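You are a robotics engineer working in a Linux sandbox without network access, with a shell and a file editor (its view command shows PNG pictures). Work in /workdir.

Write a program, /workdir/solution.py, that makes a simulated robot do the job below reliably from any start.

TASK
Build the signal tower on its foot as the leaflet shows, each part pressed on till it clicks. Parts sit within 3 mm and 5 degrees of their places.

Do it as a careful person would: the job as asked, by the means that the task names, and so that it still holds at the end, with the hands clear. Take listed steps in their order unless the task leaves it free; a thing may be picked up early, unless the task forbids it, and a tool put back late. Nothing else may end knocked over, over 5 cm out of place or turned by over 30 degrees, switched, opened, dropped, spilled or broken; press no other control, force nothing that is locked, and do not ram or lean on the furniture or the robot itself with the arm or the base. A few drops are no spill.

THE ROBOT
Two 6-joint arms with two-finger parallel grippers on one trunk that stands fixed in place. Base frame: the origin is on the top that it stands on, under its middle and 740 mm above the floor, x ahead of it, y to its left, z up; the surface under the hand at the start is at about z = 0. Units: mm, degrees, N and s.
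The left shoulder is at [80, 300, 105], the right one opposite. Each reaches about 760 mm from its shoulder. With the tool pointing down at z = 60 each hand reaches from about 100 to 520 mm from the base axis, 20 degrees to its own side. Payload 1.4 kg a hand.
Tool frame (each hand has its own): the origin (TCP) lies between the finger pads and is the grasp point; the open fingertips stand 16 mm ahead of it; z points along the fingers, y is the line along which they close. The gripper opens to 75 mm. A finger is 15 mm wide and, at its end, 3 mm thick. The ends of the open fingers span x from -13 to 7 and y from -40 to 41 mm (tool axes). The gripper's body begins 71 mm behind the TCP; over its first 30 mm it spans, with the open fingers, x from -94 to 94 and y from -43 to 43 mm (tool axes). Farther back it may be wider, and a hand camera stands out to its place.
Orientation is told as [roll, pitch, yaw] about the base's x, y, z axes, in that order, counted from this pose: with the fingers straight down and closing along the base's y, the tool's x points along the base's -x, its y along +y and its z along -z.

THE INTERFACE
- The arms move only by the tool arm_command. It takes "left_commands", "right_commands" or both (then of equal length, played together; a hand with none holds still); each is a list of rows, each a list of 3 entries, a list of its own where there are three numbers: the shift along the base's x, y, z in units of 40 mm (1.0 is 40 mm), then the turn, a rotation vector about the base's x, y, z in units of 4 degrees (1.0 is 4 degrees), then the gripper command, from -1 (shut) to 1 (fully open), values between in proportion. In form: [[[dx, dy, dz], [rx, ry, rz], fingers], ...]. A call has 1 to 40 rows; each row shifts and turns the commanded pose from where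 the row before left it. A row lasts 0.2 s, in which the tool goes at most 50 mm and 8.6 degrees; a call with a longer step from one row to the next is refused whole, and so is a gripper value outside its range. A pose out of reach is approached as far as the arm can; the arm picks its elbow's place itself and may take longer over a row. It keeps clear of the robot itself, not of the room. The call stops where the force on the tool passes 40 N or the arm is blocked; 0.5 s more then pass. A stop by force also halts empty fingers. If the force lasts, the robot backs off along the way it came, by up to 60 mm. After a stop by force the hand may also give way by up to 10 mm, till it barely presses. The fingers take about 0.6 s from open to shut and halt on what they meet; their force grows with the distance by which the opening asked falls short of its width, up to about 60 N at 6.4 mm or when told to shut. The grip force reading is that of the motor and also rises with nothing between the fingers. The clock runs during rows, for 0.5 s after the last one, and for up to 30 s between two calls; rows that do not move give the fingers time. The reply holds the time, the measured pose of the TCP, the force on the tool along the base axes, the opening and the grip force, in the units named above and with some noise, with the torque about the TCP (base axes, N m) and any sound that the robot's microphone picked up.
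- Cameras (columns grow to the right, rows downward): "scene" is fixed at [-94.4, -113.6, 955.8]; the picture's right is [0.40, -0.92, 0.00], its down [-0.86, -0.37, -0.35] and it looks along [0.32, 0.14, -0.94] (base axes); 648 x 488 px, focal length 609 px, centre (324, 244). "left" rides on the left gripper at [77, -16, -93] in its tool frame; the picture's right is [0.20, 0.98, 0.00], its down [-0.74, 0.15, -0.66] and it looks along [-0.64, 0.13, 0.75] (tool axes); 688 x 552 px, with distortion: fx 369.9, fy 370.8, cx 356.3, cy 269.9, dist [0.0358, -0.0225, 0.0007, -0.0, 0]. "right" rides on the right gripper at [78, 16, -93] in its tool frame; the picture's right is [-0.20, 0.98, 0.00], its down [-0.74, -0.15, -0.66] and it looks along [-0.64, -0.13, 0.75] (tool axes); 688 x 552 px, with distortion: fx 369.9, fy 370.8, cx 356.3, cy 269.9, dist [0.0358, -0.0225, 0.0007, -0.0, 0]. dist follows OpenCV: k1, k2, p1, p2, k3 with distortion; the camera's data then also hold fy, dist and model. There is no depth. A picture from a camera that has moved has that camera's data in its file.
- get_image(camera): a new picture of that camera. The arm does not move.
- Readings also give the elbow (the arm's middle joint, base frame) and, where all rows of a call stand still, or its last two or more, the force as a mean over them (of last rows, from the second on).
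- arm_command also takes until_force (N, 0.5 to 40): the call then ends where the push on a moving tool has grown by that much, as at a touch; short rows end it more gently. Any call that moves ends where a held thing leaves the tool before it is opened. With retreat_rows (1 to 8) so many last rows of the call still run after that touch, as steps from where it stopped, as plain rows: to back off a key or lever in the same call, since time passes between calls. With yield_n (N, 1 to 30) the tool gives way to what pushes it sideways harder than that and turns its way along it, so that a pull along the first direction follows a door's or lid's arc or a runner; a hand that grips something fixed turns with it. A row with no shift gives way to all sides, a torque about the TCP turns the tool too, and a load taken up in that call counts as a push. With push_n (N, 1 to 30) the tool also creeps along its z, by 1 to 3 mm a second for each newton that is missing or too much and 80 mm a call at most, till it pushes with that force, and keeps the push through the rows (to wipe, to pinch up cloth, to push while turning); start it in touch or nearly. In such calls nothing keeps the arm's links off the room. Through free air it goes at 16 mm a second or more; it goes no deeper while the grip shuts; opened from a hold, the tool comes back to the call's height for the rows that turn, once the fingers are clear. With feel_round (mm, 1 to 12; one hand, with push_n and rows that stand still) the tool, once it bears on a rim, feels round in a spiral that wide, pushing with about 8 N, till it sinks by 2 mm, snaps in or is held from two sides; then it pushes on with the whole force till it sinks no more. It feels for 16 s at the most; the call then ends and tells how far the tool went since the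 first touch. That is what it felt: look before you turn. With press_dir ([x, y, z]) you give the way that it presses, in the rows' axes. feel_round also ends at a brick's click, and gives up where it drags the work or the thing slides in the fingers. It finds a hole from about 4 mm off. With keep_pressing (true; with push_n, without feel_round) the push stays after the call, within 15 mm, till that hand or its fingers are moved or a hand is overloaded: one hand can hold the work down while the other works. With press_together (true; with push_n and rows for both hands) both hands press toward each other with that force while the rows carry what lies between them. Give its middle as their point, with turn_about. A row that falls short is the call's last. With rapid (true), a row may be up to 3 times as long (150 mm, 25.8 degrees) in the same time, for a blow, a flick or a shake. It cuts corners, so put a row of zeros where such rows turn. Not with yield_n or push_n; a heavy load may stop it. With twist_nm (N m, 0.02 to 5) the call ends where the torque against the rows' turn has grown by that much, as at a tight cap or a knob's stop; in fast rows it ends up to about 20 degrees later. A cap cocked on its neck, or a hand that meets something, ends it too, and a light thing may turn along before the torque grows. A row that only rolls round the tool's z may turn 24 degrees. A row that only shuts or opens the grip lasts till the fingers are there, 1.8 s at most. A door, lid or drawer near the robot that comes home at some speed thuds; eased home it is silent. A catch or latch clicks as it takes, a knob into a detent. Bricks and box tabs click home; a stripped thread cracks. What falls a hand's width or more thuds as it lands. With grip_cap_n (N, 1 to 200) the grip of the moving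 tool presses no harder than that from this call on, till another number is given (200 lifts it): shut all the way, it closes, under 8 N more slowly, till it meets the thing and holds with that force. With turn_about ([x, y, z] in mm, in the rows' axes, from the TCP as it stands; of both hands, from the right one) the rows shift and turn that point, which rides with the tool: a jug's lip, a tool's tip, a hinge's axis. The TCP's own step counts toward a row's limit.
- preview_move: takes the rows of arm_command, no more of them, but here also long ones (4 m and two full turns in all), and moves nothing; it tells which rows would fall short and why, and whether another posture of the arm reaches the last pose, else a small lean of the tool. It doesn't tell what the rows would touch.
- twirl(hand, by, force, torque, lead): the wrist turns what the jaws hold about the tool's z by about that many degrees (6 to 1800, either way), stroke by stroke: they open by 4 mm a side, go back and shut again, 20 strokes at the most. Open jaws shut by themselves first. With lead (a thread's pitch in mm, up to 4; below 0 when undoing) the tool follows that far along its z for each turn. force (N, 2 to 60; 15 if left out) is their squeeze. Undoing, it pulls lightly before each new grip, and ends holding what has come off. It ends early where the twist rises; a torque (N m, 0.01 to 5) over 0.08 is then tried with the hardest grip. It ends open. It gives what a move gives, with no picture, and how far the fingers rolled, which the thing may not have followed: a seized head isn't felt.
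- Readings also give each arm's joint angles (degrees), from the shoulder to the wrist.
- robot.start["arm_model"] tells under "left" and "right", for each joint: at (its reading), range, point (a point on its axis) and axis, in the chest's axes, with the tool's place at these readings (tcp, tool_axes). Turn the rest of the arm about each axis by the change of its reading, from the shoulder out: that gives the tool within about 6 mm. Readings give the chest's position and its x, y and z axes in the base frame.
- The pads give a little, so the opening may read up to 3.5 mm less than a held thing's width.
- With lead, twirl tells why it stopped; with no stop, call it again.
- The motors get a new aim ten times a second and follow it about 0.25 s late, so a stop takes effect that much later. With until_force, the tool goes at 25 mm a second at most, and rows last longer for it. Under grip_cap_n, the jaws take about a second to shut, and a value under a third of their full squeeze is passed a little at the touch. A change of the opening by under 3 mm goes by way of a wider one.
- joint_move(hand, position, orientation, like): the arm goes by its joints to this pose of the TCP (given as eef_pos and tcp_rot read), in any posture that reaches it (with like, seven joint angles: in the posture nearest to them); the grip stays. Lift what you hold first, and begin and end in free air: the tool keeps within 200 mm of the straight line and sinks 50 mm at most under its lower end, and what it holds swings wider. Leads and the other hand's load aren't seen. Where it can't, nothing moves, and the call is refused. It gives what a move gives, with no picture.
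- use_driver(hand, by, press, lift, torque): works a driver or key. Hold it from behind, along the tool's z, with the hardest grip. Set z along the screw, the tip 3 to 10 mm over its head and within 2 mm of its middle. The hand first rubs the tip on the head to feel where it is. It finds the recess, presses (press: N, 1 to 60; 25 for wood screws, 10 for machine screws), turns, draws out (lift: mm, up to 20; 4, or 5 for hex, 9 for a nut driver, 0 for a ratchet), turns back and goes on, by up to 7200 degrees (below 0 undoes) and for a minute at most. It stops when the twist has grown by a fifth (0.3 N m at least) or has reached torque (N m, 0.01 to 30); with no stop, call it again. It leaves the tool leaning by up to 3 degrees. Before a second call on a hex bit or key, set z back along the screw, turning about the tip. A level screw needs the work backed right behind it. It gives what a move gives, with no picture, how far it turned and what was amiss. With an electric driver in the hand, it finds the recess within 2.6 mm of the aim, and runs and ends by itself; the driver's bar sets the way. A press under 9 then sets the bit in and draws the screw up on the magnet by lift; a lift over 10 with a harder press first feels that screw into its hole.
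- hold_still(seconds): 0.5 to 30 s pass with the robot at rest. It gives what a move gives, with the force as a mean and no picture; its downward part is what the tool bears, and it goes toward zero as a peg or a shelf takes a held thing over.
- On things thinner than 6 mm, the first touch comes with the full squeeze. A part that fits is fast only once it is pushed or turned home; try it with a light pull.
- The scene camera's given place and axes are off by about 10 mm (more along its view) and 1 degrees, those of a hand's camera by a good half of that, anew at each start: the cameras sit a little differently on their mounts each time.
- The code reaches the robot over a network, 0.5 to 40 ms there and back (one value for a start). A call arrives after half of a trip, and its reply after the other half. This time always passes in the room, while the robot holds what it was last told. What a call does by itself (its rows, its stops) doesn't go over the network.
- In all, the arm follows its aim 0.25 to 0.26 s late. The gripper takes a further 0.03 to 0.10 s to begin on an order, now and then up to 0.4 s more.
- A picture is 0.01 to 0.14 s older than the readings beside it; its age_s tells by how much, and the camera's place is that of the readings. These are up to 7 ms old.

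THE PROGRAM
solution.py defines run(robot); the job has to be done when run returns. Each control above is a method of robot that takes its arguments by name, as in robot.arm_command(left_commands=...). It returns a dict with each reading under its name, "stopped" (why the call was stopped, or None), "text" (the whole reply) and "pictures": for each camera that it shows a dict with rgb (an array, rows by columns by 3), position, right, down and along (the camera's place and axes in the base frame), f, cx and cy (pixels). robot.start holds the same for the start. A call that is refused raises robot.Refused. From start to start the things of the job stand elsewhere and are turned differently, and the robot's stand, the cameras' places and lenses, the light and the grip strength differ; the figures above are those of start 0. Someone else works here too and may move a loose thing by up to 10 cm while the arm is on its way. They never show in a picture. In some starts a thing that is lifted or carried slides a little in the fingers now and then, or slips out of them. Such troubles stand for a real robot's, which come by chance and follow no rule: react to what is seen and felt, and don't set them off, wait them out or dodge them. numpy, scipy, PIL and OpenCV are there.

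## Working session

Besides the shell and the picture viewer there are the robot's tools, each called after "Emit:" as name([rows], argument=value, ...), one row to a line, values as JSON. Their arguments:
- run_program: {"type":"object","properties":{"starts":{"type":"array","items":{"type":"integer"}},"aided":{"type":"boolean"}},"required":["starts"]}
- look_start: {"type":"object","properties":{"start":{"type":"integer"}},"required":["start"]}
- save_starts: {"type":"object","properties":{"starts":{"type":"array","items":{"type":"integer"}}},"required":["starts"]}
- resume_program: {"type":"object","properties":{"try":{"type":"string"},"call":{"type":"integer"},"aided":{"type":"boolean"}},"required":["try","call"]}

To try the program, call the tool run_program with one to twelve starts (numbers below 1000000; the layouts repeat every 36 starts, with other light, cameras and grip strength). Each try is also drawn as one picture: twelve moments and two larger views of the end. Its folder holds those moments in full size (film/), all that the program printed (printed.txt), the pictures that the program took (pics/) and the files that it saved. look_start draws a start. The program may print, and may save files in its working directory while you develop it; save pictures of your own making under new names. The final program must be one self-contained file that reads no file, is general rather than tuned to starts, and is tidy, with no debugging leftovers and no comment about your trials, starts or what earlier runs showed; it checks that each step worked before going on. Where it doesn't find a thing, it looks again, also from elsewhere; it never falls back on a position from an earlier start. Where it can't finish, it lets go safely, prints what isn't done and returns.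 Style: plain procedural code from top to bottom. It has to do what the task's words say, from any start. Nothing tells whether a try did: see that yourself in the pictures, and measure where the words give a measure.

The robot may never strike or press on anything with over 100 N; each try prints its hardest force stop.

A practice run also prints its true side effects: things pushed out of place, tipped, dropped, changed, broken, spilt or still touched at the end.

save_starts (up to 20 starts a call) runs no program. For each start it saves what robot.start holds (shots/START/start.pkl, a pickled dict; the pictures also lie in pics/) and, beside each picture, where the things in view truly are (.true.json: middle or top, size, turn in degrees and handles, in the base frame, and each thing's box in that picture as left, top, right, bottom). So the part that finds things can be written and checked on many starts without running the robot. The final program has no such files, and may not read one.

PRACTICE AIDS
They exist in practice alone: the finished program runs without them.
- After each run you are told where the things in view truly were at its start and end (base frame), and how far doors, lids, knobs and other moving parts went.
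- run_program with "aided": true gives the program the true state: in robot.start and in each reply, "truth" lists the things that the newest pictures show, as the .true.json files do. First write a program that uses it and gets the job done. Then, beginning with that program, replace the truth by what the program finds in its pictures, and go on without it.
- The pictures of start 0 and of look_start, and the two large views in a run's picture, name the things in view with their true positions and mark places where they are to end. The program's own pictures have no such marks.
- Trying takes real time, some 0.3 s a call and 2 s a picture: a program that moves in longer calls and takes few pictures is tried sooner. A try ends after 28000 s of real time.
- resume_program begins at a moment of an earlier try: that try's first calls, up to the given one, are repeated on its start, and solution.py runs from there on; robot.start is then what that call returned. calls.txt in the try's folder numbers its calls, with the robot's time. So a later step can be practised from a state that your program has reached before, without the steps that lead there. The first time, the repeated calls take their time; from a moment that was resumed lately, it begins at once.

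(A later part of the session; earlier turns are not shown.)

Emit:
run_program(starts=[361,362,363,365,366,367,368,369,370,371,373,376])

```text
start 361: the program ran to its end; ended at 406 s after 372 calls; force stops 0; side effects: none; picture: runs/071_start361/film.png
truly, at the start (base frame, mm): black terminal base middle [217.0, 301.0, 15.0], turned 153.0 degrees; green lamp unit middle [173.0, -179.0, 19.0], turned 8.0 degrees; green lens middle [344.0, 182.0, 19.0], turned -38.0 degrees; yellow lamp unit middle [169.0, 36.0, 19.0], turned -56.0 degrees; yellow lens middle [392.0, -154.0, 19.0], turned -39.0 degrees; red lamp unit middle [307.0, -113.0, 19.0], turned 62.0 degrees; red lens middle [274.0, 72.0, 19.0], turned 35.0 degrees; grey buzzer middle [437.0, -256.0, 14.0], turned -50.0 degrees; white top cap middle [85.0, 126.0, 9.0], turned -93.0 degrees; orange finger pin middle [320.0, 405.0, 24.0], turned -90.0 degrees; orange finger pin middle [320.0, 445.0, 24.0], turned -90.0 degrees; orange finger pin middle [320.0, 485.0, 24.0], turned -90.0 degrees; brass air fitting middle [225.0, 462.0, 20.0], turned -90.0 degrees; orange finger pin middle [320.0, 525.0, 24.0], turned -90.0 degrees; brass air fitting middle [225.0, 508.0, 20.0], turned -90.0 degrees; leaflet middle [554.0, 26.0, 133.0], turned -88.0 degrees
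truly, at the end (base frame, mm): black terminal base middle [280.0, -30.0, 41.0], turned 52.0 degrees; green lamp unit middle [280.0, -30.0, 69.0], turned 59.0 degrees; green lens middle [280.0, -30.0, 81.0], turned -70.0 degrees; yellow lamp unit middle [280.0, -30.0, 113.0], turned -87.0 degrees; yellow lens middle [280.0, -30.0, 125.0], turned -12.0 degrees; red lamp unit middle [280.0, -30.0, 158.0], turned 3.0 degrees; red lens middle [280.0, -30.0, 169.0], turned 58.0 degrees; grey buzzer middle [280.0, -30.0, 196.0], turned -6.0 degrees; white top cap middle [280.0, -30.0, 213.0], turned -23.0 degrees; orange finger pin middle [320.0, 405.0, 24.0], turned -90.0 degrees; orange finger pin middle [320.0, 445.0, 24.0], turned -90.0 degrees; brass air fitting middle [225.0, 462.0, 20.0], turned -90.0 degrees; orange finger pin middle [320.0, 485.0, 24.0], turned -90.0 degrees; brass air fitting middle [225.0, 508.0, 20.0], turned -90.0 degrees; orange finger pin middle [320.0, 525.0, 24.0], turned -90.0 degrees; leaflet middle [549.0, 670.0, 133.0], turned -90.0 degrees
the yellow lamp is not where it was
the tower is built
END built 9 snaps 9 pops 0 calls 372 pics 108 real 938 cpu 58

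start 362: the program ran to its end; ended at 387 s after 370 calls; force stops 0; side effects: none; picture: runs/071_start362/film.png
truly, at the start (base frame, mm): black terminal base middle [123.0, 161.0, 15.0], turned -147.0 degrees; green lamp unit middle [174.0, -394.0, 19.0], turned -63.0 degrees; green lens middle [340.0, 26.0, 19.0], turned -176.0 degrees; yellow lamp unit middle [115.0, -82.0, 19.0], turned -106.0 degrees; yellow lens middle [198.0, -213.0, 19.0], turned -122.0 degrees; red lamp unit middle [394.0, -81.0, 19.0], turned -146.0 degrees; red lens middle [351.0, -343.0, 19.0], turned 104.0 degrees; grey buzzer middle [322.0, -213.0, 14.0], turned -160.0 degrees; white top cap middle [350.0, 144.0, 9.0], turned -154.0 degrees; orange finger pin middle [320.0, 305.0, 24.0], turned -90.0 degrees; orange finger pin middle [320.0, 345.0, 24.0], turned -90.0 degrees; orange finger pin middle [320.0, 385.0, 24.0], turned -90.0 degrees; orange finger pin middle [320.0, 425.0, 24.0], turned -90.0 degrees; leaflet middle [579.0, -86.0, 133.0], turned -94.0 degrees; leaflet middle [549.0, 570.0, 133.0], turned -90.0 degrees
truly, at the end (base frame, mm): black terminal base middle [280.0, -130.0, 41.0], turned 120.0 degrees; green lamp unit middle [280.0, -130.0, 69.0], turned 58.0 degrees; green lens middle [280.0, -130.0, 81.0], turned 169.0 degrees; yellow lamp unit middle [280.0, -130.0, 113.0], turned -116.0 degrees; yellow lens middle [280.0, -130.0, 125.0], turned -160.0 degrees; red lamp unit middle [280.0, -130.0, 158.0], turned -98.0 degrees; red lens middle [280.0, -130.0, 169.0], turned 150.0 degrees; grey buzzer middle [280.0, -130.0, 196.0], turned 143.0 degrees; white top cap middle [280.0, -130.0, 213.0], turned -175.0 degrees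; brass air fitting middle [225.0, 362.0, 20.0], turned -90.0 degrees; brass air fitting middle [225.0, 408.0, 20.0], turned -90.0 degrees; orange finger pin middle [320.0, 385.0, 24.0], turned -90.0 degrees; orange finger pin middle [320.0, 345.0, 24.0], turned -90.0 degrees; orange finger pin middle [320.0, 425.0, 24.0], turned -90.0 degrees; orange finger pin middle [320.0, 305.0, 24.0], turned -90.0 degrees; leaflet middle [549.0, 570.0, 133.0], turned -90.0 degrees
the tower is built
END built 9 snaps 9 pops 0 calls 370 pics 120 real 927 cpu 64

start 363: the program ran to its end; ended at 457 s after 416 calls; force stops 0; side effects: none; picture: runs/071_start363/film.png
truly, at the start (base frame, mm): black terminal base middle [389.0, 149.0, 15.0], turned 121.0 degrees; green lamp unit middle [371.0, -104.0, 19.0], turned 16.0 degrees; green lens middle [121.0, -110.0, 19.0], turned -22.0 degrees; yellow lamp unit middle [195.0, 292.0, 19.0], turned 63.0 degrees; yellow lens middle [119.0, 6.0, 19.0], turned 40.0 degrees; red lamp unit middle [264.0, 35.0, 19.0], turned 42.0 degrees; red lens middle [319.0, -339.0, 19.0], turned 146.0 degrees; grey buzzer middle [331.0, -229.0, 14.0], turned 131.0 degrees; white top cap middle [204.0, 151.0, 9.0], turned 51.0 degrees; orange finger pin middle [320.0, 355.0, 24.0], turned -90.0 degrees; orange finger pin middle [320.0, 395.0, 24.0], turned -90.0 degrees; orange finger pin middle [320.0, 435.0, 24.0], turned -90.0 degrees; leaflet middle [575.0, -94.0, 133.0], turned -84.0 degrees; leaflet middle [549.0, 620.0, 133.0], turned -90.0 degrees
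truly, at the end (base frame, mm): black terminal base middle [280.0, -80.0, 41.0], turned 85.0 degrees; green lamp unit middle [280.0, -80.0, 69.0], turned 29.0 degrees; green lens middle [280.0, -80.0, 81.0], turned 16.0 degrees; yellow lamp unit middle [280.0, -80.0, 113.0], turned 20.0 degrees; yellow lens middle [280.0, -80.0, 125.0], turned 149.0 degrees; red lamp unit middle [280.0, -80.0, 158.0], turned 38.0 degrees; red lens middle [280.0, -80.0, 169.0], turned -161.0 degrees; grey buzzer middle [280.0, -80.0, 196.0], turned 161.0 degrees; white top cap middle [280.0, -80.0, 213.0], turned 23.0 degrees; brass air fitting middle [225.0, 412.0, 20.0], turned -90.0 degrees; orange finger pin middle [320.0, 355.0, 24.0], turned -90.0 degrees; orange finger pin middle [320.0, 395.0, 24.0], turned -90.0 degrees; orange finger pin middle [320.0, 435.0, 24.0], turned -90.0 degrees; leaflet middle [575.0, -94.0, 133.0], turned -84.0 degrees; leaflet middle [549.0, 620.0, 133.0], turned -90.0 degrees
the red lamp has been moved
the red lamp has been moved
[401] heard: pop
the tower is built
END built 9 snaps 10 pops 1 calls 416 pics 122 real 1003 cpu 73

start 365: the program ran to its end; ended at 421 s after 388 calls; force stops 0; side effects: none; picture: runs/071_start365/film.png
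truly, at the start (base frame, mm): black terminal base middle [376.0, -176.0, 15.0], turned -172.0 degrees; green lamp unit middle [102.0, -157.0, 19.0], turned 6.0 degrees; green lens middle [258.0, 295.0, 19.0], turned 142.0 degrees; yellow lamp unit middle [227.0, 145.0, 19.0], turned 137.0 degrees; yellow lens middle [392.0, -90.0, 19.0], turned -20.0 degrees; red lamp unit middle [175.0, -20.0, 19.0], turned 148.0 degrees; red lens middle [179.0, -105.0, 19.0], turned -8.0 degrees; grey buzzer middle [234.0, -201.0, 14.0], turned -61.0 degrees; white top cap middle [420.0, 128.0, 9.0], turned -48.0 degrees; orange finger pin middle [320.0, 405.0, 24.0], turned -90.0 degrees; orange finger pin middle [320.0, 445.0, 24.0], turned -90.0 degrees; brass air fitting middle [225.0, 462.0, 20.0], turned -90.0 degrees; brass air fitting middle [225.0, 508.0, 20.0], turned -90.0 degrees; leaflet middle [587.0, -67.0, 133.0], turned -92.0 degrees; leaflet middle [549.0, 670.0, 133.0], turned -90.0 degrees
truly, at the end (base frame, mm): black terminal base middle [280.0, -30.0, 41.0], turned -172.0 degrees; green lamp unit middle [280.0, -30.0, 69.0], turned 66.0 degrees; green lens middle [280.0, -30.0, 81.0], turned 58.0 degrees; yellow lamp unit middle [280.0, -30.0, 113.0], turned 119.0 degrees; yellow lens middle [280.0, -30.0, 125.0], turned 17.0 degrees; red lamp unit middle [280.0, -30.0, 158.0], turned 147.0 degrees; red lens middle [280.0, -30.0, 169.0], turned 13.0 degrees; grey buzzer middle [280.0, -30.0, 196.0], turned -82.0 degrees; white top cap middle [280.0, -30.0, 213.0], turned -78.0 degrees; orange finger pin middle [320.0, 405.0, 24.0], turned -90.0 degrees; orange finger pin middle [320.0, 445.0, 24.0], turned -90.0 degrees; brass air fitting middle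 [225.0, 462.0, 20.0], turned -90.0 degrees; leaflet middle [587.0, -67.0, 133.0], turned -92.0 degrees; leaflet middle [549.0, 670.0, 133.0], turned -90.0 degrees
[370] heard: pop
the tower is built
END built 9 snaps 10 pops 1 calls 388 pics 113 real 971 cpu 60

start 366: the program ran to its end; ended at 430 s after 386 calls; force stops 0; side effects: none; picture: runs/071_start366/film.png
truly, at the start (base frame, mm): black terminal base middle [367.0, 41.0, 15.0], turned 36.0 degrees; green lamp unit middle [313.0, -193.0, 19.0], turned -72.0 degrees; green lens middle [246.0, 60.0, 19.0], turned 9.0 degrees; yellow lamp unit middle [315.0, 161.0, 19.0], turned 117.0 degrees; yellow lens middle [239.0, -276.0, 19.0], turned 159.0 degrees; red lamp unit middle [390.0, -64.0, 19.0], turned 102.0 degrees; red lens middle [146.0, -176.0, 19.0], turned 25.0 degrees; grey buzzer middle [433.0, -329.0, 14.0], turned 9.0 degrees; white top cap middle [179.0, 181.0, 9.0], turned 164.0 degrees; orange finger pin middle [320.0, 355.0, 24.0], turned -90.0 degrees; orange finger pin middle [320.0, 395.0, 24.0], turned -90.0 degrees; orange finger pin middle [320.0, 435.0, 24.0], turned -90.0 degrees; leaflet middle [585.0, -92.0, 133.0], turned -91.0 degrees; leaflet middle [549.0, 620.0, 133.0], turned -90.0 degrees
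truly, at the end (base frame, mm): black terminal base middle [280.0, -80.0, 41.0], turned 17.0 degrees; green lamp unit middle [280.0, -80.0, 69.0], turned -52.0 degrees; green lens middle [280.0, -80.0, 81.0], turned -6.0 degrees; yellow lamp unit middle [280.0, -80.0, 113.0], turned 85.0 degrees; yellow lens middle [280.0, -80.0, 125.0], turned 152.0 degrees; red lamp unit middle [280.0, -80.0, 158.0], turned 173.0 degrees; red lens middle [280.0, -80.0, 169.0], turned 61.0 degrees; grey buzzer middle [280.0, -80.0, 196.0], turned 56.0 degrees; white top cap middle [280.0, -80.0, 213.0], turned 104.0 degrees; brass air fitting middle [225.0, 412.0, 20.0], turned -90.0 degrees; orange finger pin middle [320.0, 355.0, 24.0], turned -90.0 degrees; orange finger pin middle [320.0, 435.0, 24.0], turned -90.0 degrees; brass air fitting middle [225.0, 458.0, 20.0], turned -90.0 degrees; leaflet middle [585.0, -92.0, 133.0], turned -91.0 degrees; leaflet middle [549.0, 620.0, 133.0], turned -90.0 degrees
[359] heard: pop
the top of the tower does not show
the tower is built
END built 9 snaps 10 pops 1 calls 386 pics 113 real 955 cpu 70

start 367: the program ran to its end; ended at 421 s after 392 calls; force stops 0; side effects: none; picture: runs/071_start367/film.png
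truly, at the start (base frame, mm): black terminal base middle [182.0, -24.0, 15.0], turned 170.0 degrees; green lamp unit middle [179.0, -210.0, 19.0], turned -167.0 degrees; green lens middle [7.0, 102.0, 19.0], turned -110.0 degrees; yellow lamp unit middle [388.0, 259.0, 19.0], turned -105.0 degrees; yellow lens middle [436.0, 160.0, 19.0], turned -133.0 degrees; red lamp unit middle [256.0, 84.0, 19.0], turned 141.0 degrees; red lens middle [98.0, -111.0, 19.0], turned -124.0 degrees; grey buzzer middle [289.0, -166.0, 14.0], turned 104.0 degrees; white top cap middle [273.0, 233.0, 9.0], turned -174.0 degrees; orange finger pin middle [320.0, 405.0, 24.0], turned -90.0 degrees; orange finger pin middle [320.0, 445.0, 24.0], turned -90.0 degrees; leaflet middle [481.0, -120.0, 133.0], turned -97.0 degrees; brass air fitting middle [225.0, 462.0, 20.0], turned -90.0 degrees; orange finger pin middle [320.0, 525.0, 24.0], turned -90.0 degrees; brass air fitting middle [225.0, 508.0, 20.0], turned -90.0 degrees; leaflet middle [549.0, 670.0, 133.0], turned -90.0 degrees
truly, at the end (base frame, mm): black terminal base middle [280.0, -30.0, 41.0], turned -176.0 degrees; green lamp unit middle [280.0, -30.0, 69.0], turned -109.0 degrees; green lens middle [280.0, -30.0, 81.0], turned -90.0 degrees; yellow lamp unit middle [280.0, -30.0, 113.0], turned -154.0 degrees; yellow lens middle [280.0, -30.0, 125.0], turned -126.0 degrees; red lamp unit middle [280.0, -30.0, 158.0], turned 133.0 degrees; red lens middle [280.0, -30.0, 169.0], turned -51.0 degrees; grey buzzer middle [280.0, -30.0, 196.0], turned 124.0 degrees; white top cap middle [280.0, -30.0, 213.0], turned 131.0 degrees; orange finger pin middle [320.0, 405.0, 24.0], turned -90.0 degrees; orange finger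 pin middle [320.0, 445.0, 24.0], turned -90.0 degrees; leaflet middle [481.0, -120.0, 133.0], turned -97.0 degrees; leaflet middle [549.0, 670.0, 133.0], turned -90.0 degrees
[190] heard: snap, pop
the tower is built
END built 9 snaps 10 pops 1 calls 392 pics 110 real 941 cpu 62

start 368: the program ran to its end; ended at 361 s after 347 calls; force stops 0; side effects: none; picture: runs/071_start368/film.png
truly, at the start (base frame, mm): black terminal base middle [222.0, -343.0, 15.0], turned 71.0 degrees; green lamp unit middle [312.0, -338.0, 19.0], turned -49.0 degrees; green lens middle [361.0, -233.0, 19.0], turned 45.0 degrees; yellow lamp unit middle [324.0, 144.0, 19.0], turned 11.0 degrees; yellow lens middle [234.0, -22.0, 19.0], turned -116.0 degrees; red lamp unit middle [391.0, -141.0, 19.0], turned -128.0 degrees; red lens middle [135.0, -125.0, 19.0], turned 106.0 degrees; grey buzzer middle [245.0, -253.0, 14.0], turned 178.0 degrees; white top cap middle [379.0, 14.0, 9.0], turned -39.0 degrees; orange finger pin middle [320.0, 305.0, 24.0], turned -90.0 degrees; orange finger pin middle [320.0, 345.0, 24.0], turned -90.0 degrees; orange finger pin middle [320.0, 385.0, 24.0], turned -90.0 degrees; orange finger pin middle [320.0, 425.0, 24.0], turned -90.0 degrees; leaflet middle [581.0, -104.0, 133.0], turned -93.0 degrees; leaflet middle [549.0, 570.0, 133.0], turned -90.0 degrees
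truly, at the end (base frame, mm): black terminal base middle [280.0, -130.0, 41.0], turned 168.0 degrees; green lamp unit middle [280.0, -130.0, 69.0], turned -3.0 degrees; green lens middle [280.0, -130.0, 81.0], turned 71.0 degrees; yellow lamp unit middle [280.0, -130.0, 113.0], turned -23.0 degrees; yellow lens middle [280.0, -130.0, 125.0], turned -153.0 degrees; red lamp unit middle [280.0, -130.0, 158.0], turned -57.0 degrees; red lens middle [280.0, -130.0, 169.0], turned 104.0 degrees; grey buzzer middle [280.0, -130.0, 196.0], turned -129.0 degrees; white top cap middle [280.0, -130.0, 213.0], turned -31.0 degrees; brass air fitting middle [225.0, 362.0, 20.0], turned -90.0 degrees; brass air fitting middle [225.0, 408.0, 20.0], turned -90.0 degrees; orange finger pin middle [320.0, 385.0, 24.0], turned -90.0 degrees; orange finger pin middle [320.0, 345.0, 24.0], turned -90.0 degrees; orange finger pin middle [320.0, 425.0, 24.0], turned -90.0 degrees; orange finger pin middle [320.0, 305.0, 24.0], turned -90.0 degrees; leaflet middle [549.0, 570.0, 133.0], turned -90.0 degrees
the tower is built
END built 9 snaps 9 pops 0 calls 347 pics 109 real 860 cpu 57

start 369: the program ran to its end; ended at 449 s after 423 calls; force stops 0; side effects: none; picture: runs/071_start369/film.png
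truly, at the start (base frame, mm): black terminal base middle [149.0, 4.0, 15.0], turned 36.0 degrees; green lamp unit middle [293.0, 50.0, 19.0], turned -110.0 degrees; green lens middle [399.0, 150.0, 19.0], turned -166.0 degrees; yellow lamp unit middle [263.0, 209.0, 19.0], turned 149.0 degrees; yellow lens middle [255.0, -479.0, 19.0], turned 158.0 degrees; red lamp unit middle [262.0, -237.0, 19.0], turned 29.0 degrees; red lens middle [318.0, -329.0, 19.0], turned 131.0 degrees; grey buzzer middle [146.0, -209.0, 14.0], turned -79.0 degrees; white top cap middle [202.0, 99.0, 9.0], turned 148.0 degrees; orange finger pin middle [320.0, 305.0, 24.0], turned -90.0 degrees; orange finger pin middle [320.0, 345.0, 24.0], turned -90.0 degrees; orange finger pin middle [320.0, 385.0, 24.0], turned -90.0 degrees; orange finger pin middle [320.0, 425.0, 24.0], turned -90.0 degrees; leaflet middle [567.0, -177.0, 133.0], turned -93.0 degrees; leaflet middle [549.0, 570.0, 133.0], turned -90.0 degrees
truly, at the end (base frame, mm): black terminal base middle [280.0, -130.0, 41.0], turned 1.0 degrees; green lamp unit middle [280.0, -130.0, 69.0], turned -129.0 degrees; green lens middle [280.0, -130.0, 81.0], turned 141.0 degrees; yellow lamp unit middle [280.0, -130.0, 113.0], turned 97.0 degrees; yellow lens middle [280.0, -130.0, 125.0], turned -120.0 degrees; red lamp unit middle [280.0, -130.0, 158.0], turned 5.0 degrees; red lens middle [280.0, -130.0, 169.0], turned 173.0 degrees; grey buzzer middle [280.0, -130.0, 196.0], turned -73.0 degrees; white top cap middle [280.0, -130.0, 213.0], turned 116.0 degrees; brass air fitting middle [225.0, 362.0, 20.0], turned -90.0 degrees; brass air fitting middle [225.0, 408.0, 20.0], turned -90.0 degrees; orange finger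 pin middle [320.0, 385.0, 24.0], turned -90.0 degrees; orange finger pin middle [320.0, 345.0, 24.0], turned -90.0 degrees; orange finger pin middle [320.0, 425.0, 24.0], turned -90.0 degrees; orange finger pin middle [320.0, 305.0, 24.0], turned -90.0 degrees; leaflet middle [567.0, -177.0, 133.0], turned -93.0 degrees
the tower is built
END built 9 snaps 9 pops 0 calls 423 pics 125 real 992 cpu 68

start 370: the program ran to its end; ended at 426 s after 415 calls; force stops 0; side effects: none; picture: runs/071_start370/film.png
truly, at the start (base frame, mm): black terminal base middle [237.0, -36.0, 15.0], turned -105.0 degrees; green lamp unit middle [135.0, -150.0, 19.0], turned 10.0 degrees; green lens middle [315.0, 173.0, 19.0], turned 61.0 degrees; yellow lamp unit middle [227.0, 50.0, 19.0], turned -130.0 degrees; yellow lens middle [369.0, -74.0, 19.0], turned -46.0 degrees; red lamp unit middle [170.0, 173.0, 19.0], turned -146.0 degrees; red lens middle [340.0, -226.0, 19.0], turned -14.0 degrees; grey buzzer middle [204.0, -260.0, 14.0], turned -27.0 degrees; white top cap middle [350.0, 70.0, 9.0], turned 30.0 degrees; orange finger pin middle [320.0, 305.0, 24.0], turned -90.0 degrees; orange finger pin middle [320.0, 345.0, 24.0], turned -90.0 degrees; orange finger pin middle [320.0, 385.0, 24.0], turned -90.0 degrees; orange finger pin middle [320.0, 425.0, 24.0], turned -90.0 degrees; leaflet middle [562.0, -196.0, 133.0], turned -82.0 degrees; leaflet middle [549.0, 570.0, 133.0], turned -90.0 degrees
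truly, at the end (base frame, mm): black terminal base middle [280.0, -130.0, 41.0], turned -139.0 degrees; green lamp unit middle [280.0, -130.0, 69.0], turned 29.0 degrees; green lens middle [280.0, -130.0, 81.0], turned 26.0 degrees; yellow lamp unit middle [280.0, -130.0, 113.0], turned -156.0 degrees; yellow lens middle [280.0, -130.0, 125.0], turned 0.0 degrees; red lamp unit middle [280.0, -130.0, 158.0], turned 130.0 degrees; red lens middle [280.0, -130.0, 169.0], turned -68.0 degrees; grey buzzer middle [280.0, -130.0, 196.0], turned -48.0 degrees; white top cap middle [280.0, -130.0, 213.0], turned 15.0 degrees; brass air fitting middle [225.0, 362.0, 20.0], turned -90.0 degrees; brass air fitting middle [225.0, 408.0, 20.0], turned -90.0 degrees; orange finger pin middle [320.0, 385.0, 24.0], turned -90.0 degrees; orange finger pin middle [320.0, 345.0, 24.0], turned -90.0 degrees; orange finger pin middle [320.0, 425.0, 24.0], turned -90.0 degrees; orange finger pin middle [320.0, 305.0, 24.0], turned -90.0 degrees; leaflet middle [562.0, -196.0, 133.0], turned -82.0 degrees
the grey buzzer is not where it was
[401] heard: pop
the tower is built
END built 9 snaps 10 pops 1 calls 415 pics 120 real 974 cpu 62

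start 371: the program ran to its end; ended at 381 s after 356 calls; force stops 0; side effects: none; picture: runs/071_start371/film.png
truly, at the start (base frame, mm): black terminal base middle [302.0, 76.0, 15.0], turned -83.0 degrees; green lamp unit middle [230.0, -413.0, 19.0], turned 82.0 degrees; green lens middle [182.0, 146.0, 19.0], turned 12.0 degrees; yellow lamp unit middle [376.0, 112.0, 19.0], turned -179.0 degrees; yellow lens middle [293.0, -29.0, 19.0], turned -47.0 degrees; red lamp unit middle [188.0, -265.0, 19.0], turned -76.0 degrees; red lens middle [194.0, -20.0, 19.0], turned 84.0 degrees; grey buzzer middle [303.0, -262.0, 14.0], turned 101.0 degrees; white top cap middle [67.0, -82.0, 9.0], turned 59.0 degrees; orange finger pin middle [270.0, 305.0, 24.0], turned -90.0 degrees; orange finger pin middle [270.0, 345.0, 24.0], turned -90.0 degrees; orange finger pin middle [270.0, 385.0, 24.0], turned -90.0 degrees; leaflet middle [528.0, -74.0, 133.0], turned -89.0 degrees; leaflet middle [499.0, 570.0, 133.0], turned -90.0 degrees
truly, at the end (base frame, mm): black terminal base middle [230.0, -130.0, 41.0], turned -95.0 degrees; green lamp unit middle [230.0, -130.0, 69.0], turned -171.0 degrees; green lens middle [230.0, -130.0, 81.0], turned -16.0 degrees; yellow lamp unit middle [230.0, -130.0, 113.0], turned 127.0 degrees; yellow lens middle [230.0, -130.0, 125.0], turned -21.0 degrees; red lamp unit middle [230.0, -130.0, 158.0], turned -3.0 degrees; red lens middle [230.0, -130.0, 169.0], turned 83.0 degrees; grey buzzer middle [230.0, -130.0, 196.0], turned 137.0 degrees; white top cap middle [230.0, -130.0, 213.0], turned -28.0 degrees; orange finger pin middle [270.0, 385.0, 24.0], turned -90.0 degrees; orange finger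 pin middle [270.0, 345.0, 24.0], turned -90.0 degrees; orange finger pin middle [270.0, 425.0, 24.0], turned -90.0 degrees; orange finger pin middle [270.0, 305.0, 24.0], turned -90.0 degrees; brass air fitting middle [175.0, 362.0, 20.0], turned -90.0 degrees; brass air fitting middle [175.0, 408.0, 20.0], turned -90.0 degrees; leaflet middle [499.0, 570.0, 133.0], turned -90.0 degrees
the tower is built
END built 9 snaps 9 pops 0 calls 356 pics 108 real 886 cpu 58

start 373: the program ran to its end; ended at 389 s after 365 calls; force stops 0; side effects: none; picture: runs/071_start373/film.png
truly, at the start (base frame, mm): black terminal base middle [380.0, -162.0, 15.0], turned 114.0 degrees; green lamp unit middle [213.0, -334.0, 19.0], turned 91.0 degrees; green lens middle [232.0, 68.0, 19.0], turned -49.0 degrees; yellow lamp unit middle [372.0, 275.0, 19.0], turned -113.0 degrees; yellow lens middle [116.0, 35.0, 19.0], turned -42.0 degrees; red lamp unit middle [408.0, 16.0, 19.0], turned -172.0 degrees; red lens middle [235.0, -151.0, 19.0], turned 59.0 degrees; grey buzzer middle [290.0, -235.0, 14.0], turned 124.0 degrees; white top cap middle [131.0, 123.0, 9.0], turned 54.0 degrees; orange finger pin middle [320.0, 405.0, 24.0], turned -90.0 degrees; orange finger pin middle [320.0, 445.0, 24.0], turned -90.0 degrees; brass air fitting middle [225.0, 462.0, 20.0], turned -90.0 degrees; orange finger pin middle [320.0, 525.0, 24.0], turned -90.0 degrees; brass air fitting middle [225.0, 508.0, 20.0], turned -90.0 degrees; leaflet middle [563.0, -11.0, 133.0], turned -90.0 degrees; leaflet middle [549.0, 670.0, 133.0], turned -90.0 degrees
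truly, at the end (base frame, mm): black terminal base middle [280.0, -30.0, 41.0], turned 142.0 degrees; green lamp unit middle [280.0, -30.0, 69.0], turned -162.0 degrees; green lens middle [280.0, -30.0, 81.0], turned -34.0 degrees; yellow lamp unit middle [280.0, -30.0, 113.0], turned -166.0 degrees; yellow lens middle [280.0, -30.0, 125.0], turned 42.0 degrees; red lamp unit middle [280.0, -30.0, 158.0], turned 171.0 degrees; red lens middle [280.0, -30.0, 169.0], turned 100.0 degrees; grey buzzer middle [280.0, -30.0, 196.0], turned 173.0 degrees; white top cap middle [280.0, -30.0, 213.0], turned 9.0 degrees; leaflet middle [563.0, -11.0, 133.0], turned -90.0 degrees; leaflet middle [549.0, 670.0, 133.0], turned -90.0 degrees
[346] heard: pop
the tower is built
END built 9 snaps 10 pops 1 calls 365 pics 110 real 916 cpu 59

start 376: the program ran to its end; ended at 425 s after 395 calls; force stops 0; side effects: none; picture: runs/071_start376/film.png
truly, at the start (base frame, mm): black terminal base middle [138.0, 214.0, 15.0], turned 32.0 degrees; green lamp unit middle [194.0, 60.0, 19.0], turned -32.0 degrees; green lens middle [282.0, 147.0, 19.0], turned 156.0 degrees; yellow lamp unit middle [428.0, 94.0, 19.0], turned 167.0 degrees; yellow lens middle [106.0, -53.0, 19.0], turned 20.0 degrees; red lamp unit middle [336.0, 62.0, 19.0], turned 62.0 degrees; red lens middle [106.0, -130.0, 19.0], turned -100.0 degrees; grey buzzer middle [214.0, -118.0, 14.0], turned -83.0 degrees; white top cap middle [447.0, 236.0, 9.0], turned -124.0 degrees; orange finger pin middle [320.0, 405.0, 24.0], turned -90.0 degrees; orange finger pin middle [320.0, 445.0, 24.0], turned -90.0 degrees; leaflet middle [588.0, -40.0, 133.0], turned -92.0 degrees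; leaflet middle [549.0, 670.0, 133.0], turned -90.0 degrees
truly, at the end (base frame, mm): black terminal base middle [280.0, -30.0, 41.0], turned 76.0 degrees; green lamp unit middle [280.0, -30.0, 69.0], turned -52.0 degrees; green lens middle [280.0, -30.0, 81.0], turned 109.0 degrees; yellow lamp unit middle [280.0, -30.0, 113.0], turned 140.0 degrees; yellow lens middle [280.0, -30.0, 125.0], turned -55.0 degrees; red lamp unit middle [280.0, -30.0, 158.0], turned 107.0 degrees; red lens middle [280.0, -30.0, 169.0], turned -56.0 degrees; grey buzzer middle [280.0, -30.0, 196.0], turned -53.0 degrees; white top cap middle [280.0, -30.0, 213.0], turned -169.0 degrees; brass air fitting middle [225.0, 462.0, 20.0], turned -90.0 degrees; leaflet middle [588.0, -40.0, 133.0], turned -92.0 degrees; leaflet middle [549.0, 670.0, 133.0], turned -90.0 degrees
the green lens is not where it was
[193] heard: snap, pop
the tower is built
END built 9 snaps 10 pops 1 calls 395 pics 117 real 957 cpu 63
```

```bash
cd /workdir && ls && ls dev | head -100 && diff -r src dev/src_v11 && echo same && cat dev/build.py
```

```text
dev
pics
runs
shots
solution.py
src
start0
V.pkl
base.py
build.py
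dims.py
e1.py
e2.py
e3.py
e4.py
e5.py
e80.py
e81.py
ed.py
exp_common.py
fing.py
fing2.py
kin.py
layouts.pkl
lg
lib.py
mont.py
mounts.pkl
o0.txt
o1.txt
p0.txt
p1.txt
presses.py
probe2.pkl
r1.py
r10.py
r11.py
r12.py
r2.py
r20.py
r21.py
r22.py
r23.py
r24.py
r25.py
r26.py
r3.py
r30.py
r31.py
r32.py
r33.py
r4.py
r5.py
r6.py
r7.py
r8.py
r9.py
rT.py
rows.pkl
sheet.py
sheet0.png
sheet1.png
sheet2.png
sheet3.png
show.py
slides.py
src_v1
src_v10
src_v11
src_v2
src_v3
src_v4
src_v5
src_v6
src_v7
src_v8
src_v9
t1.py
t10.py
t2.py
t20.py
t21.py
t22.py
t23.py
t24.py
t25.py
t26.py
t27.py
t28.py
t29.py
t3.py
t30.py
t31.py
t32.py
t33.py
t34.py
t35.py
t36.py
t37.py
t38.py
t39.py
t4.py
t40.py
t41.py
t5.py
t50.py
same
"""build.py [final] | build.py resume TRY CALL CODEFILE"""
import sys,glob,pickle
src=''.join(open(f).read() for f in sorted(glob.glob('/workdir/src/[a-z]_*.py')))
if sys.argv[1:]!=['final']:
    if sys.argv[1:2]==['resume']:
        c=int(sys.argv[3]);st=pickle.load(open(sys.argv[2]+'/cps.pkl','rb'))[c]
        src+=f"\nRESUME={st!r}\nRESUME_CALL={c}\nRESUME_CODE={open(sys.argv[4]).read()!r}\n"
    else: src+="\nRESUME=None\n"
    src+=open('/workdir/dev/wrap.py').read()
compile(src,'s','exec');open('/workdir/solution.py','w').write(src)
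```

```bash
cd /workdir && cat src/g_job.py
```

```text
# ---------------------------------------------------------------- planning

def others(*names):
    return [p for name, p in S['parts'].items() if name not in names]


def table_stances(hand, name, place, leans, count, parts, limits=ROOMY):
    return stances(hand, place, (kind_of(name)['grasp'] + 2, HOVER), leans, count, parts, limits)


def tower_stances(hand, count, leans=TOWER_LEANS, limits=ROOMY):
    kind = kind_of(ORDER[count])
    heights = (seat_height(count) + kind['grasp'], tower_height(count) + kind['grasp'] + 25)
    return stances(hand, S['foot'], heights, leans, max(count - 1, 0), others(*ORDER[:count + 1]), limits)


def direct_plan(name, place):
    """The best (comfort, hand, heading, lean) to take a part from a place onto the tower in its turn."""
    count, plans = ORDER.index(name), []
    for hand in HANDS:
        drops = tower_stances(hand, count)
        if drops:
            grasps = table_stances(hand, name, place, list(drops), count, others(*ORDER[:count + 1]))
            plans += [(comfort + drops[lean][0], hand, yaw, lean) for lean, (comfort, yaw) in grasps.items()]
    return max(plans, default=None)


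def free_spots(name):
    """Free places on the table in front of the robot, the roomiest and handiest first."""
    foot, spots = S['foot'], []
    for p in (np.array([x, y, 0.0]) for x in range(100, 421, 20) for y in range(-300, 241, 20)):
        room = min([norm(p - q) for q in others(name)] + [norm(p - foot) - 45]
                   + [norm(p[:2] - q) - 70 for q in [(0, 0)] + [arm_base(hand) for hand in HANDS]]
                   + [to_board(p, board) + 20 for board in S['boards']]
                   + [norm((p - spot)[:2]) + 50 for _, spot, _, _ in S['failed']])
        if room > 80:
            spots.append((min(room, 110) - norm(p - foot) / 10, p))
    return [p for _, p in sorted(spots, key=lambda spot: -spot[0])]


def drop_spots(hand, name, lean, limits):
    """Places and headings for this hand to put a part down at."""
    for p in free_spots(name)[:120]:
        for _, yaw in table_stances(hand, name, p, [lean], S['built'], others(name), limits).values():
            yield p, yaw


def interim_spot(hand, name, lean):
    """A place and a heading to put a part down at, so that it can go onto the tower from there."""
    return next((spot for spot in drop_spots(hand, name, lean, ROOMY) if direct_plan(name, spot[0])), None)


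def relay_plan(name, limits):
    """The best (comfort, hand, heading, lean) to move a part to a handier place."""
    grasps = [(comfort, hand, yaw, lean) for hand in HANDS for lean, (comfort, yaw)
              in table_stances(hand, name, S['parts'][name], TABLE_LEANS, S['built'], others(name), limits).items()]
    return next((plan for plan in sorted(grasps, reverse=True) if interim_spot(plan[1], name, plan[3])), None)


def next_pick():
    """The part to take next, and how. Parts that are hard to get at are moved while the tower is low."""
    left = ORDER[S['built']:]
    for name in left:
        if name in S['parts'] and not direct_plan(name, S['parts'][name]):
            plan = relay_plan(name, ROOMY) or name == left[0] and relay_plan(name, TIGHT)
            if plan:
                return name, plan
    plan = direct_plan(left[0], S['parts'][left[0]])
    if not plan:
        S['failed'] = []
        del S['parts'][left[0]]
        raise RuntimeError(f'no hand can get at the {left[0]}')
    return left[0], plan


# ---------------------------------------------------------------- the steps of the job

def visit(hand, spot, height, leans):
    """Takes an open hand to a height over a spot of the table, if it can get there."""
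    views = [(*view, lean) for lean, view in stances(hand, spot, (height,), leans, S['built'], None, ROOMY).items()]
    if views:
        S['grip'][hand] = OPEN
        travel(hand, spot + height * UP, *max(views)[1:])
    return bool(views)


def search(names):
    """Looks from more and more places till these parts are all on the map."""
    scan_scene()
    for x, leans in ((200, (0, 10)), (240, (-28, -20)), (340, (0, 10)), (40, (0, 10))):
        for y in (-160, 160, -330, 330, 0, -460, 460):
            if all(name in S['parts'] for name in names):
                return
            hand = 'left' if y > 0 else 'right'
            if visit(hand, np.array([x, y, 0.0]), 125, leans):
                scan_scene()
                scan_below(hand, look(hand))


def find_boards(view):
    """Finds the leaflets that the arms must keep clear of; tells whether the tower's one shows."""
    score, board = find_board(view, -320, 240)
    if score > 0.3:
        next_score, next_board = find_board(view, 520, 900)
        keep_out = next_board if next_score > 0.4 else (board[0] + NEXT_BOARD[0], NEXT_BOARD[1], 0)
        S['boards'] = [np.array(board), np.array(keep_out)]
    return score > 0.3


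def find_foot(view, tilt):
    """Finds the foot in a picture that may be askew by tilt; tells whether it shows."""
    view, shape = masked(view, board_corners(S['boards'][0])), tower_shape(0)
    fits = [refine(view, shape, p, np.eye(3), (p, np.eye(3)), (10, 10, 1, 0.3, 0.3, 3)) if tilt == 0
            else locate(view, shape, p, np.eye(3), 16, tilt)
            for p in rough_places(view, shape, np.array([250, 0, seat_height(0)]), np.eye(3), 220, 0)]
    foot = max(fits, key=lambda fit: fit['score'], default=dict(share=0))
    if foot['share'] > 0.55:
        S['foot'] = foot['p'] * [1, 1, 0]
    return foot['share'] > 0.55


def find_fixtures():
    """Finds the leaflets and the foot; where they do not show, the hands draw back and look too."""
    for attempt in range(3):
        for hand, side in HANDS.items():
            if attempt and pose(hand)[0][2] < 180:
                nudge(hand, (-50, 0, 30), turn_of(attitude(25 * side * attempt, 10 * attempt) @ pose(hand)[1].T))
        view = without_robot(scene_view(), HANDS)
        if find_boards(view) and (find_foot(view, 0) or attempt and any(find_foot(look(hand), 6) for hand in HANDS)):
            return
    raise RuntimeError('the leaflet or the foot does not show')


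def survey():
    """Finds the fixtures and the parts, and ties the scene camera and the hands to the foot."""
    for hand in HANDS:
        if hand not in S['mount']:
            calibrate(hand)
    find_fixtures()
    scan_scene()
    for hand in HANDS:
        park(hand)
    scan_scene()
    for share, hand in zip((1, 0.5), sorted(HANDS, key=lambda hand: norm(S['foot'][:2] - arm_base(hand)))):
        if visit(hand, S['foot'], 90, (15, 25)):
            see_tower(hand, look(hand), 0, 70)
            shift = S['error'][hand][0] * [-share, -share, 0]
            S['error'] = {side: (offset + shift * offset.any(), bend) for side, (offset, bend) in S['error'].items()}
            S['scene shift'], S['foot'] = S['scene shift'] + shift, S['foot'] + shift
            S['boards'] = [board + shift for board in S['boards']]
            S['parts'] = {name: p + shift for name, p in S['parts'].items()}
    S['surveyed'] = True
    search(ORDER)


def lower(hand, goal, R, within):
    """Goes down to a pose at the table, or as near as it gets where it meets the table a little early."""
    try:
        reach(hand, goal, R, within, 8)
    except RuntimeError:
        if norm(pose(hand)[0] - goal) > 9 or halted():
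            raise
        nudge(hand, 4 * UP, pace=2)


def grasp(hand, name, place, axes, R, height):
    """Lowers the open fingers round a part that stands at a place, and shuts them on it at a height above that."""
    lower(hand, place + height * axes[:, 2] - R @ PAD, R, 1.2)
    p, R = pose(hand)
    fingers(hand, 0)
    if not 44 < S['reply'][hand + '_finger_gap'] < 53:
        raise RuntimeError(f'the fingers did not close on the {name}')
    S['held'] = dict(hand=hand, name=name, p=(place - p) @ R, R=R.T @ axes)


def held_lean():
    """How the fingers lean when the part that they hold is upright."""
    x, _, z = S['held']['R'][:, 2]
    return np.degrees(np.arctan2(-x, -z))


def pick(hand, name, yaw, lean):
    """Takes a part from the table."""
    R, away, low = attitude(yaw, lean), way_up(yaw, lean), grasp_height(name, lean)
    S['grip'][hand] = OPEN
    travel(hand, S['parts'][name] + low * UP + (HOVER - low) * away, yaw, lean)
    expected, place = S['parts'][name], see_part(hand, look(hand), name, 36)
    if norm(place - expected) > 20:
        raise RuntimeError(f'the {name} has been moved')
    for rise in (kind_of(name)['height'] + 10 - low, 5):
        p, goal = pose(hand)[0], place + low * UP + rise * away - R @ PAD
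        over_goal = goal + (p - goal)[2] * away
        if norm(over_goal - p) > 5:
            reach(hand, over_goal, R, 4)
        reach(hand, goal, R, 2.5)
        place = see_part(hand, look(hand), name, 6)
    grasp(hand, name, place, np.eye(3), R, low)
    del S['parts'][name]
    nudge(hand, HOVER * away)
    see_held(hand, look(hand))


def bring_held(hand, target, within):
    """Moves the held part, upright, to stand at target."""
    held, (_, R) = S['held'], pose(hand)
    if tilt_of(R @ held['R']) > 1:
        R = between(R @ held['R'][:, 2], UP) @ R
    reach(hand, target - R @ held['p'], R, within, 8)


def let_go(hand):
    """Opens the fingers by stages, so that the part slides down between them without a kick."""
    S['held'] = None
    for gap in (46, 53, 66):
        fingers(hand, gap)


def put_down(hand, place, yaw):
    """Sets the held part down on a free place of the table."""
    name, away = S['held']['name'], way_up(yaw, held_lean())
    travel(hand, place + kind_of(name)['grasp'] * UP + HOVER * away, yaw, held_lean())
    see_held(hand, look(hand))
    bring_held(hand, place + 12 * UP, 2)
    R = pose(hand)[1]
    lower(hand, place + UP - R @ S['held']['p'], R, 2)
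    let_go(hand)
    S['parts'][name] = place
    nudge(hand, HOVER * away)
    see_part(hand, look(hand), name, 16)


def mount(hand, yaw):
    """Lines the held part up with the tower and lets it go onto the spigot.

    The part does not touch the tower while it is gripped, for a push from the side opens the joints below.
    """
    count, name = S['built'], S['held']['name']
    top, last, snaps = tower_height(count) - seat_height(count), 7.5, clicks()
    travel(hand, S['foot'] + (tower_height(count) + kind_of(name)['grasp'] + 28) * UP, yaw, held_lean())
    seat = see_tower(hand, see_held(hand, look(hand)), count, 30)
    for height in [top + 9] + [13] * (top > 5) + [last] * 5:
        bring_held(hand, seat + height * UP, 0.6 if height == last else 2)
        see_tower(hand, see_held(hand, look(hand)), count, 4)
        p, R = pose(hand)
        off = p + R @ S['held']['p'] - seat
        if height == last and norm(off[:2]) < 1 and off[2] < last + 2 and tilt_of(R @ S['held']['R']) < 2:
            break
    S.update(built=count + 1, presses=0, awaited=snaps + 1)
    let_go(hand)


def see_top(hand, gap):
    """Lifts the fingers over the part that was put on last, sets them to a gap, and gives its place and axes."""
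    count, R = S['built'] - 1, pose(hand)[1]
    reach(hand, S['foot'] + (tower_height(count + 1) + 10) * UP - R @ TIP, R, 3, 8)
    fingers(hand, gap)
    view = look(hand)
    fit = near_or_far(view, ORDER[count], S['foot'] + (seat_height(count) + 1) * UP, np.eye(3), 12)
    if fit['share'] < 0.55:
        see_tower(hand, view, count, 12)
        S.update(built=count, awaited=0)
        raise RuntimeError(f'the {ORDER[count]} has not stayed on the tower')
    return fit['p'], fit['R']


def push(hand, snaps, lift, drag=0, before=None):
    """Pushes down with the fingertips, harder by steps, till more than so many joints have clicked; then eases off.

    A push from the side would open the joints below. So the aim goes just the way that the arm yields,
    and with a picture from before the touch it is steered against the tower's sway.
    """
    (start, R), shift, spin = pose(hand), np.zeros(3), np.zeros(3)
    newtons, steps = (1, 22) if before else (1.75 / give(hand, UP)[0][2], 15)
    for _ in range(steps):
        if before:                              # a call for a picture tells no sounds, so all must be at rest by then
            S['reply'] = ask('hold_still', seconds=0.5)
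        if clicks() > snaps or norm((pose(hand)[0] - start)[:2]) > 8 or S['reply'][hand + '_force'][2] > 17:
            break
        aside = R[:, 2] * [drag, drag, 0] - (0.7 * sway(before, scene_view()) if before else 0)
        step, roll = give(hand, newtons * (np.clip(aside, -0.6, 0.6) - UP))
        nudge(hand, step, roll, 2)
        shift, spin = shift + step, spin + roll
    nudge(hand, np.r_[(pose(hand)[0] - start)[:2], max(-1.5, lift + shift[2])] - shift, -spin, 2)


def press(hand, name, top):
    """Presses on the tower's top with the fingertips. The cap needs the most force, on the longest lever."""
    R, snaps = pose(hand)[1], clicks()
    touch = top + 1.75 * UP - R @ TIP - 2.75 * unit(R[:, 0] * [1, 1, 0])
    reach(hand, touch + 3.25 * UP, R, 1.2, 4)
    before = without_robot(scene_view(), HANDS, 1.1) if name.endswith('cap') else None
    nudge(hand, (touch - pose(hand)[0]) * UP, pace=2)
    push(hand, snaps, 6, 0.3, before)
    nudge(hand, 12 * UP, pace=4)


def refasten(count):
    """Grips a low part of the finished tower from the side and pushes it home again.

    A joint that has let go does not click under a push that comes through the parts above it.
    """
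    place = S['foot'] + (seat_height(count + 1) - 6) * UP
    plans = [(comfort, hand, yaw) for hand in HANDS
             for comfort, yaw in stances(hand, place, (0, 50), [SIDE_LEAN], count + 1, [], TIGHT).values()]
    if not plans:
        S['to repair'].pop(0)
        raise RuntimeError(f'no hand can get at the {ORDER[count]}')
    _, hand, yaw = max(plans)
    R, away = attitude(yaw, SIDE_LEAN), way_up(yaw, SIDE_LEAN)
    S['grip'][hand] = OPEN
    travel(hand, place + 50 * away, yaw, SIDE_LEAN)
    for span, goal in ((40, place + 30 * away), (8, place + 5 * away), (4, place)):
        see_tower(hand, look(hand), len(ORDER), span, 10)
        reach(hand, goal - R @ PAD, R, span / 4, 8)
    S['to repair'].pop(0)
    snaps, heard = clicks(), len(S['sounds'])
    fingers(hand, 54)
    fingers(hand, 44)
    push(hand, snaps, 0)
    fingers(hand, OPEN)
    nudge(hand, 50 * away, pace=8)
    if 'pop' in (S['sounds'][heard:] if count else S['sounds'][heard:][-1:]):
        S['to repair'].insert(0, 0)             # the joint on the foot is the first to let go


def retake(hand, name, place, axes):
    """Lifts the part that was put on last off the tower again."""
    count, height = ORDER.index(name), 0.6 * kind_of(name)['rise']
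    fingers(hand, OPEN)
    p, R = pose(hand)
    reach(hand, np.r_[(place + height * axes[:, 2] - R @ PAD)[:2], p[2]], R)
    grasp(hand, name, place, axes, R, height)
    S.update(built=count, awaited=0)
    nudge(hand, (tower_height(count) - seat_height(count) + 20) * UP, pace=3)


def fasten(hand):
    """Presses the part that was put on last till it clicks; takes it up again if it does not sit on its seat."""
    count, name = S['built'] - 1, ORDER[S['built'] - 1]
    place, axes = see_top(hand, 33 if name.endswith('lens') else 0)
    off = place - S['foot'] - seat_height(count) * UP
    if tilt_of(axes) > 5 or norm(off[:2]) > 6 or off[2] > (7 if S['presses'] < 2 else 3.7):
        retake(hand, name, place, axes)
        raise RuntimeError(f'the {name} did not sit right')
    if S['presses'] < 3:
        S['presses'] += 1
        press(hand, name, place + kind_of(name)['height'] * axes[:, 2])
    else:
        print(f'no click was heard from the {name}, but it has been pressed hard and sits on its seat')
        S.update(awaited=0, unheard=S['unheard'] + 1)


def open_joints():
    return S['built'] - clicks() - S['unheard'] + S['sounds'].count('pop')


def set_aside():
    """Puts the held part down, if it can where it will go onto the tower from."""
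    hand, name, lean = S['held']['hand'], S['held']['name'], held_lean()
    spot = interim_spot(hand, name, lean) or next(drop_spots(hand, name, lean, TIGHT), None)
    if not spot:
        S['failed'] = []
        raise RuntimeError(f'there is no place for the {name}')
    put_down(hand, *spot)


def fetch():
    """Picks up the part that is due, or one that has to be moved first."""
    due = ORDER[S['built']]
    search([due])
    if due not in S['parts']:
        S['not there'] = []
        S['patience'] -= 6
        raise RuntimeError(f'the {due} does not show upright anywhere')
    name, (_, hand, yaw, lean) = next_pick()
    pick(hand, name, yaw, lean)


def next_step():
    """Does the next thing that the job needs."""
    if not S['surveyed']:
        survey()
    elif S['held']:
        hand, lean = S['held']['hand'], held_lean()
        drops = S['held']['name'] == ORDER[S['built']] and tower_stances(hand, S['built'], [lean], (3, 2, 7.5))
        if drops:
            mount(hand, drops[lean][1])
        else:
            set_aside()
    elif clicks() < S['awaited']:
        fasten(S['hand'])
    elif S['built'] < len(ORDER):
        fetch()
    else:
        S['to repair'] = S['to repair'] or list(range(len(ORDER)))
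        refasten(S['to repair'][0])


def back_off(trouble):
    """After a mishap: marks the stance as a bad one, opens empty fingers and lifts the hand that moved last."""
    print(trouble)
    hand = S['hand']
    S['patience'] -= 1
    S['failed'] += [S.pop('stance')] if 'stance' in S else []
    with suppress(RuntimeError):
        if not S['held']:
            fingers(hand, OPEN)
        if pose(hand)[0][2] < max(90, tower_height(S['built']) + 50):
            nudge(hand, 50 * UP, pace=10)


def set_down_here():
    """Lowers the held part till it stands on the table or on what is below it, and lets it go."""
    hand, bottom = S['held']['hand'], S['held']['p']
    for _ in range(100):
        p, R = pose(hand)
        if (p + R @ bottom)[2] < 3 or S['reply'][hand + '_force'][2] > 8:
            break
        nudge(hand, -3 * UP, pace=3)
    let_go(hand)
    nudge(hand, HOVER * UP)


def leave():
    """Puts down what is still held, and takes the hands clear."""
    for attempt in range(6):
        try:
            if S['held'] and attempt < 3:
                set_aside()
            elif S['held']:
                set_down_here()
            for hand in sorted(HANDS, key=lambda hand: hand != S['hand']):
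                park(hand)
            return
        except RuntimeError as trouble:
            back_off(trouble)


def not_done():
    """What the job still lacks, in words."""
    lacks = [f'the {name} is not on the tower' for name in ORDER[S['built']:]]
    return lacks + [f'{open_joints()} of the joints did not click'] * (open_joints() > 0)


def begin(robot):
    S.update({'robot': robot, 'reply': robot.start, 'model': robot.start['arm_model'], 'mount': {}, 'park': {},
              'error': dict.fromkeys(HANDS, (np.zeros(3), np.eye(3))), 'grip': dict.fromkeys(HANDS, OPEN),
              'parts': {}, 'not there': [], 'failed': [], 'scene shift': np.zeros(3), 'foot yaw': 0,
              'surveyed': False, 'built': 0, 'sounds': [], 'awaited': 0, 'unheard': 0, 'to repair': [],
              'held': None, 'hand': 'left', 'patience': 26})
    for hand, yaw in (('left', 20), ('right', 0)):
        R = attitude(yaw, 20)
        p = np.r_[arm_base(hand), 190] + turn(yaw * UP)[:, 0] * 210
        S['park'][hand] = inverse(hand, p[None], R[None])[0][0]


def run(robot):
    begin(robot)
    for _ in range(100):
        if not not_done() or S['patience'] <= 0:
            break
        try:
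            next_step()
        except Exception as trouble:            # whatever went wrong, the hands must end up safe
            back_off(trouble)
    if 'foot' in S:
        leave()
    print('not done: ' + '; '.join(not_done()) if not_done() else 'the tower is built')
```

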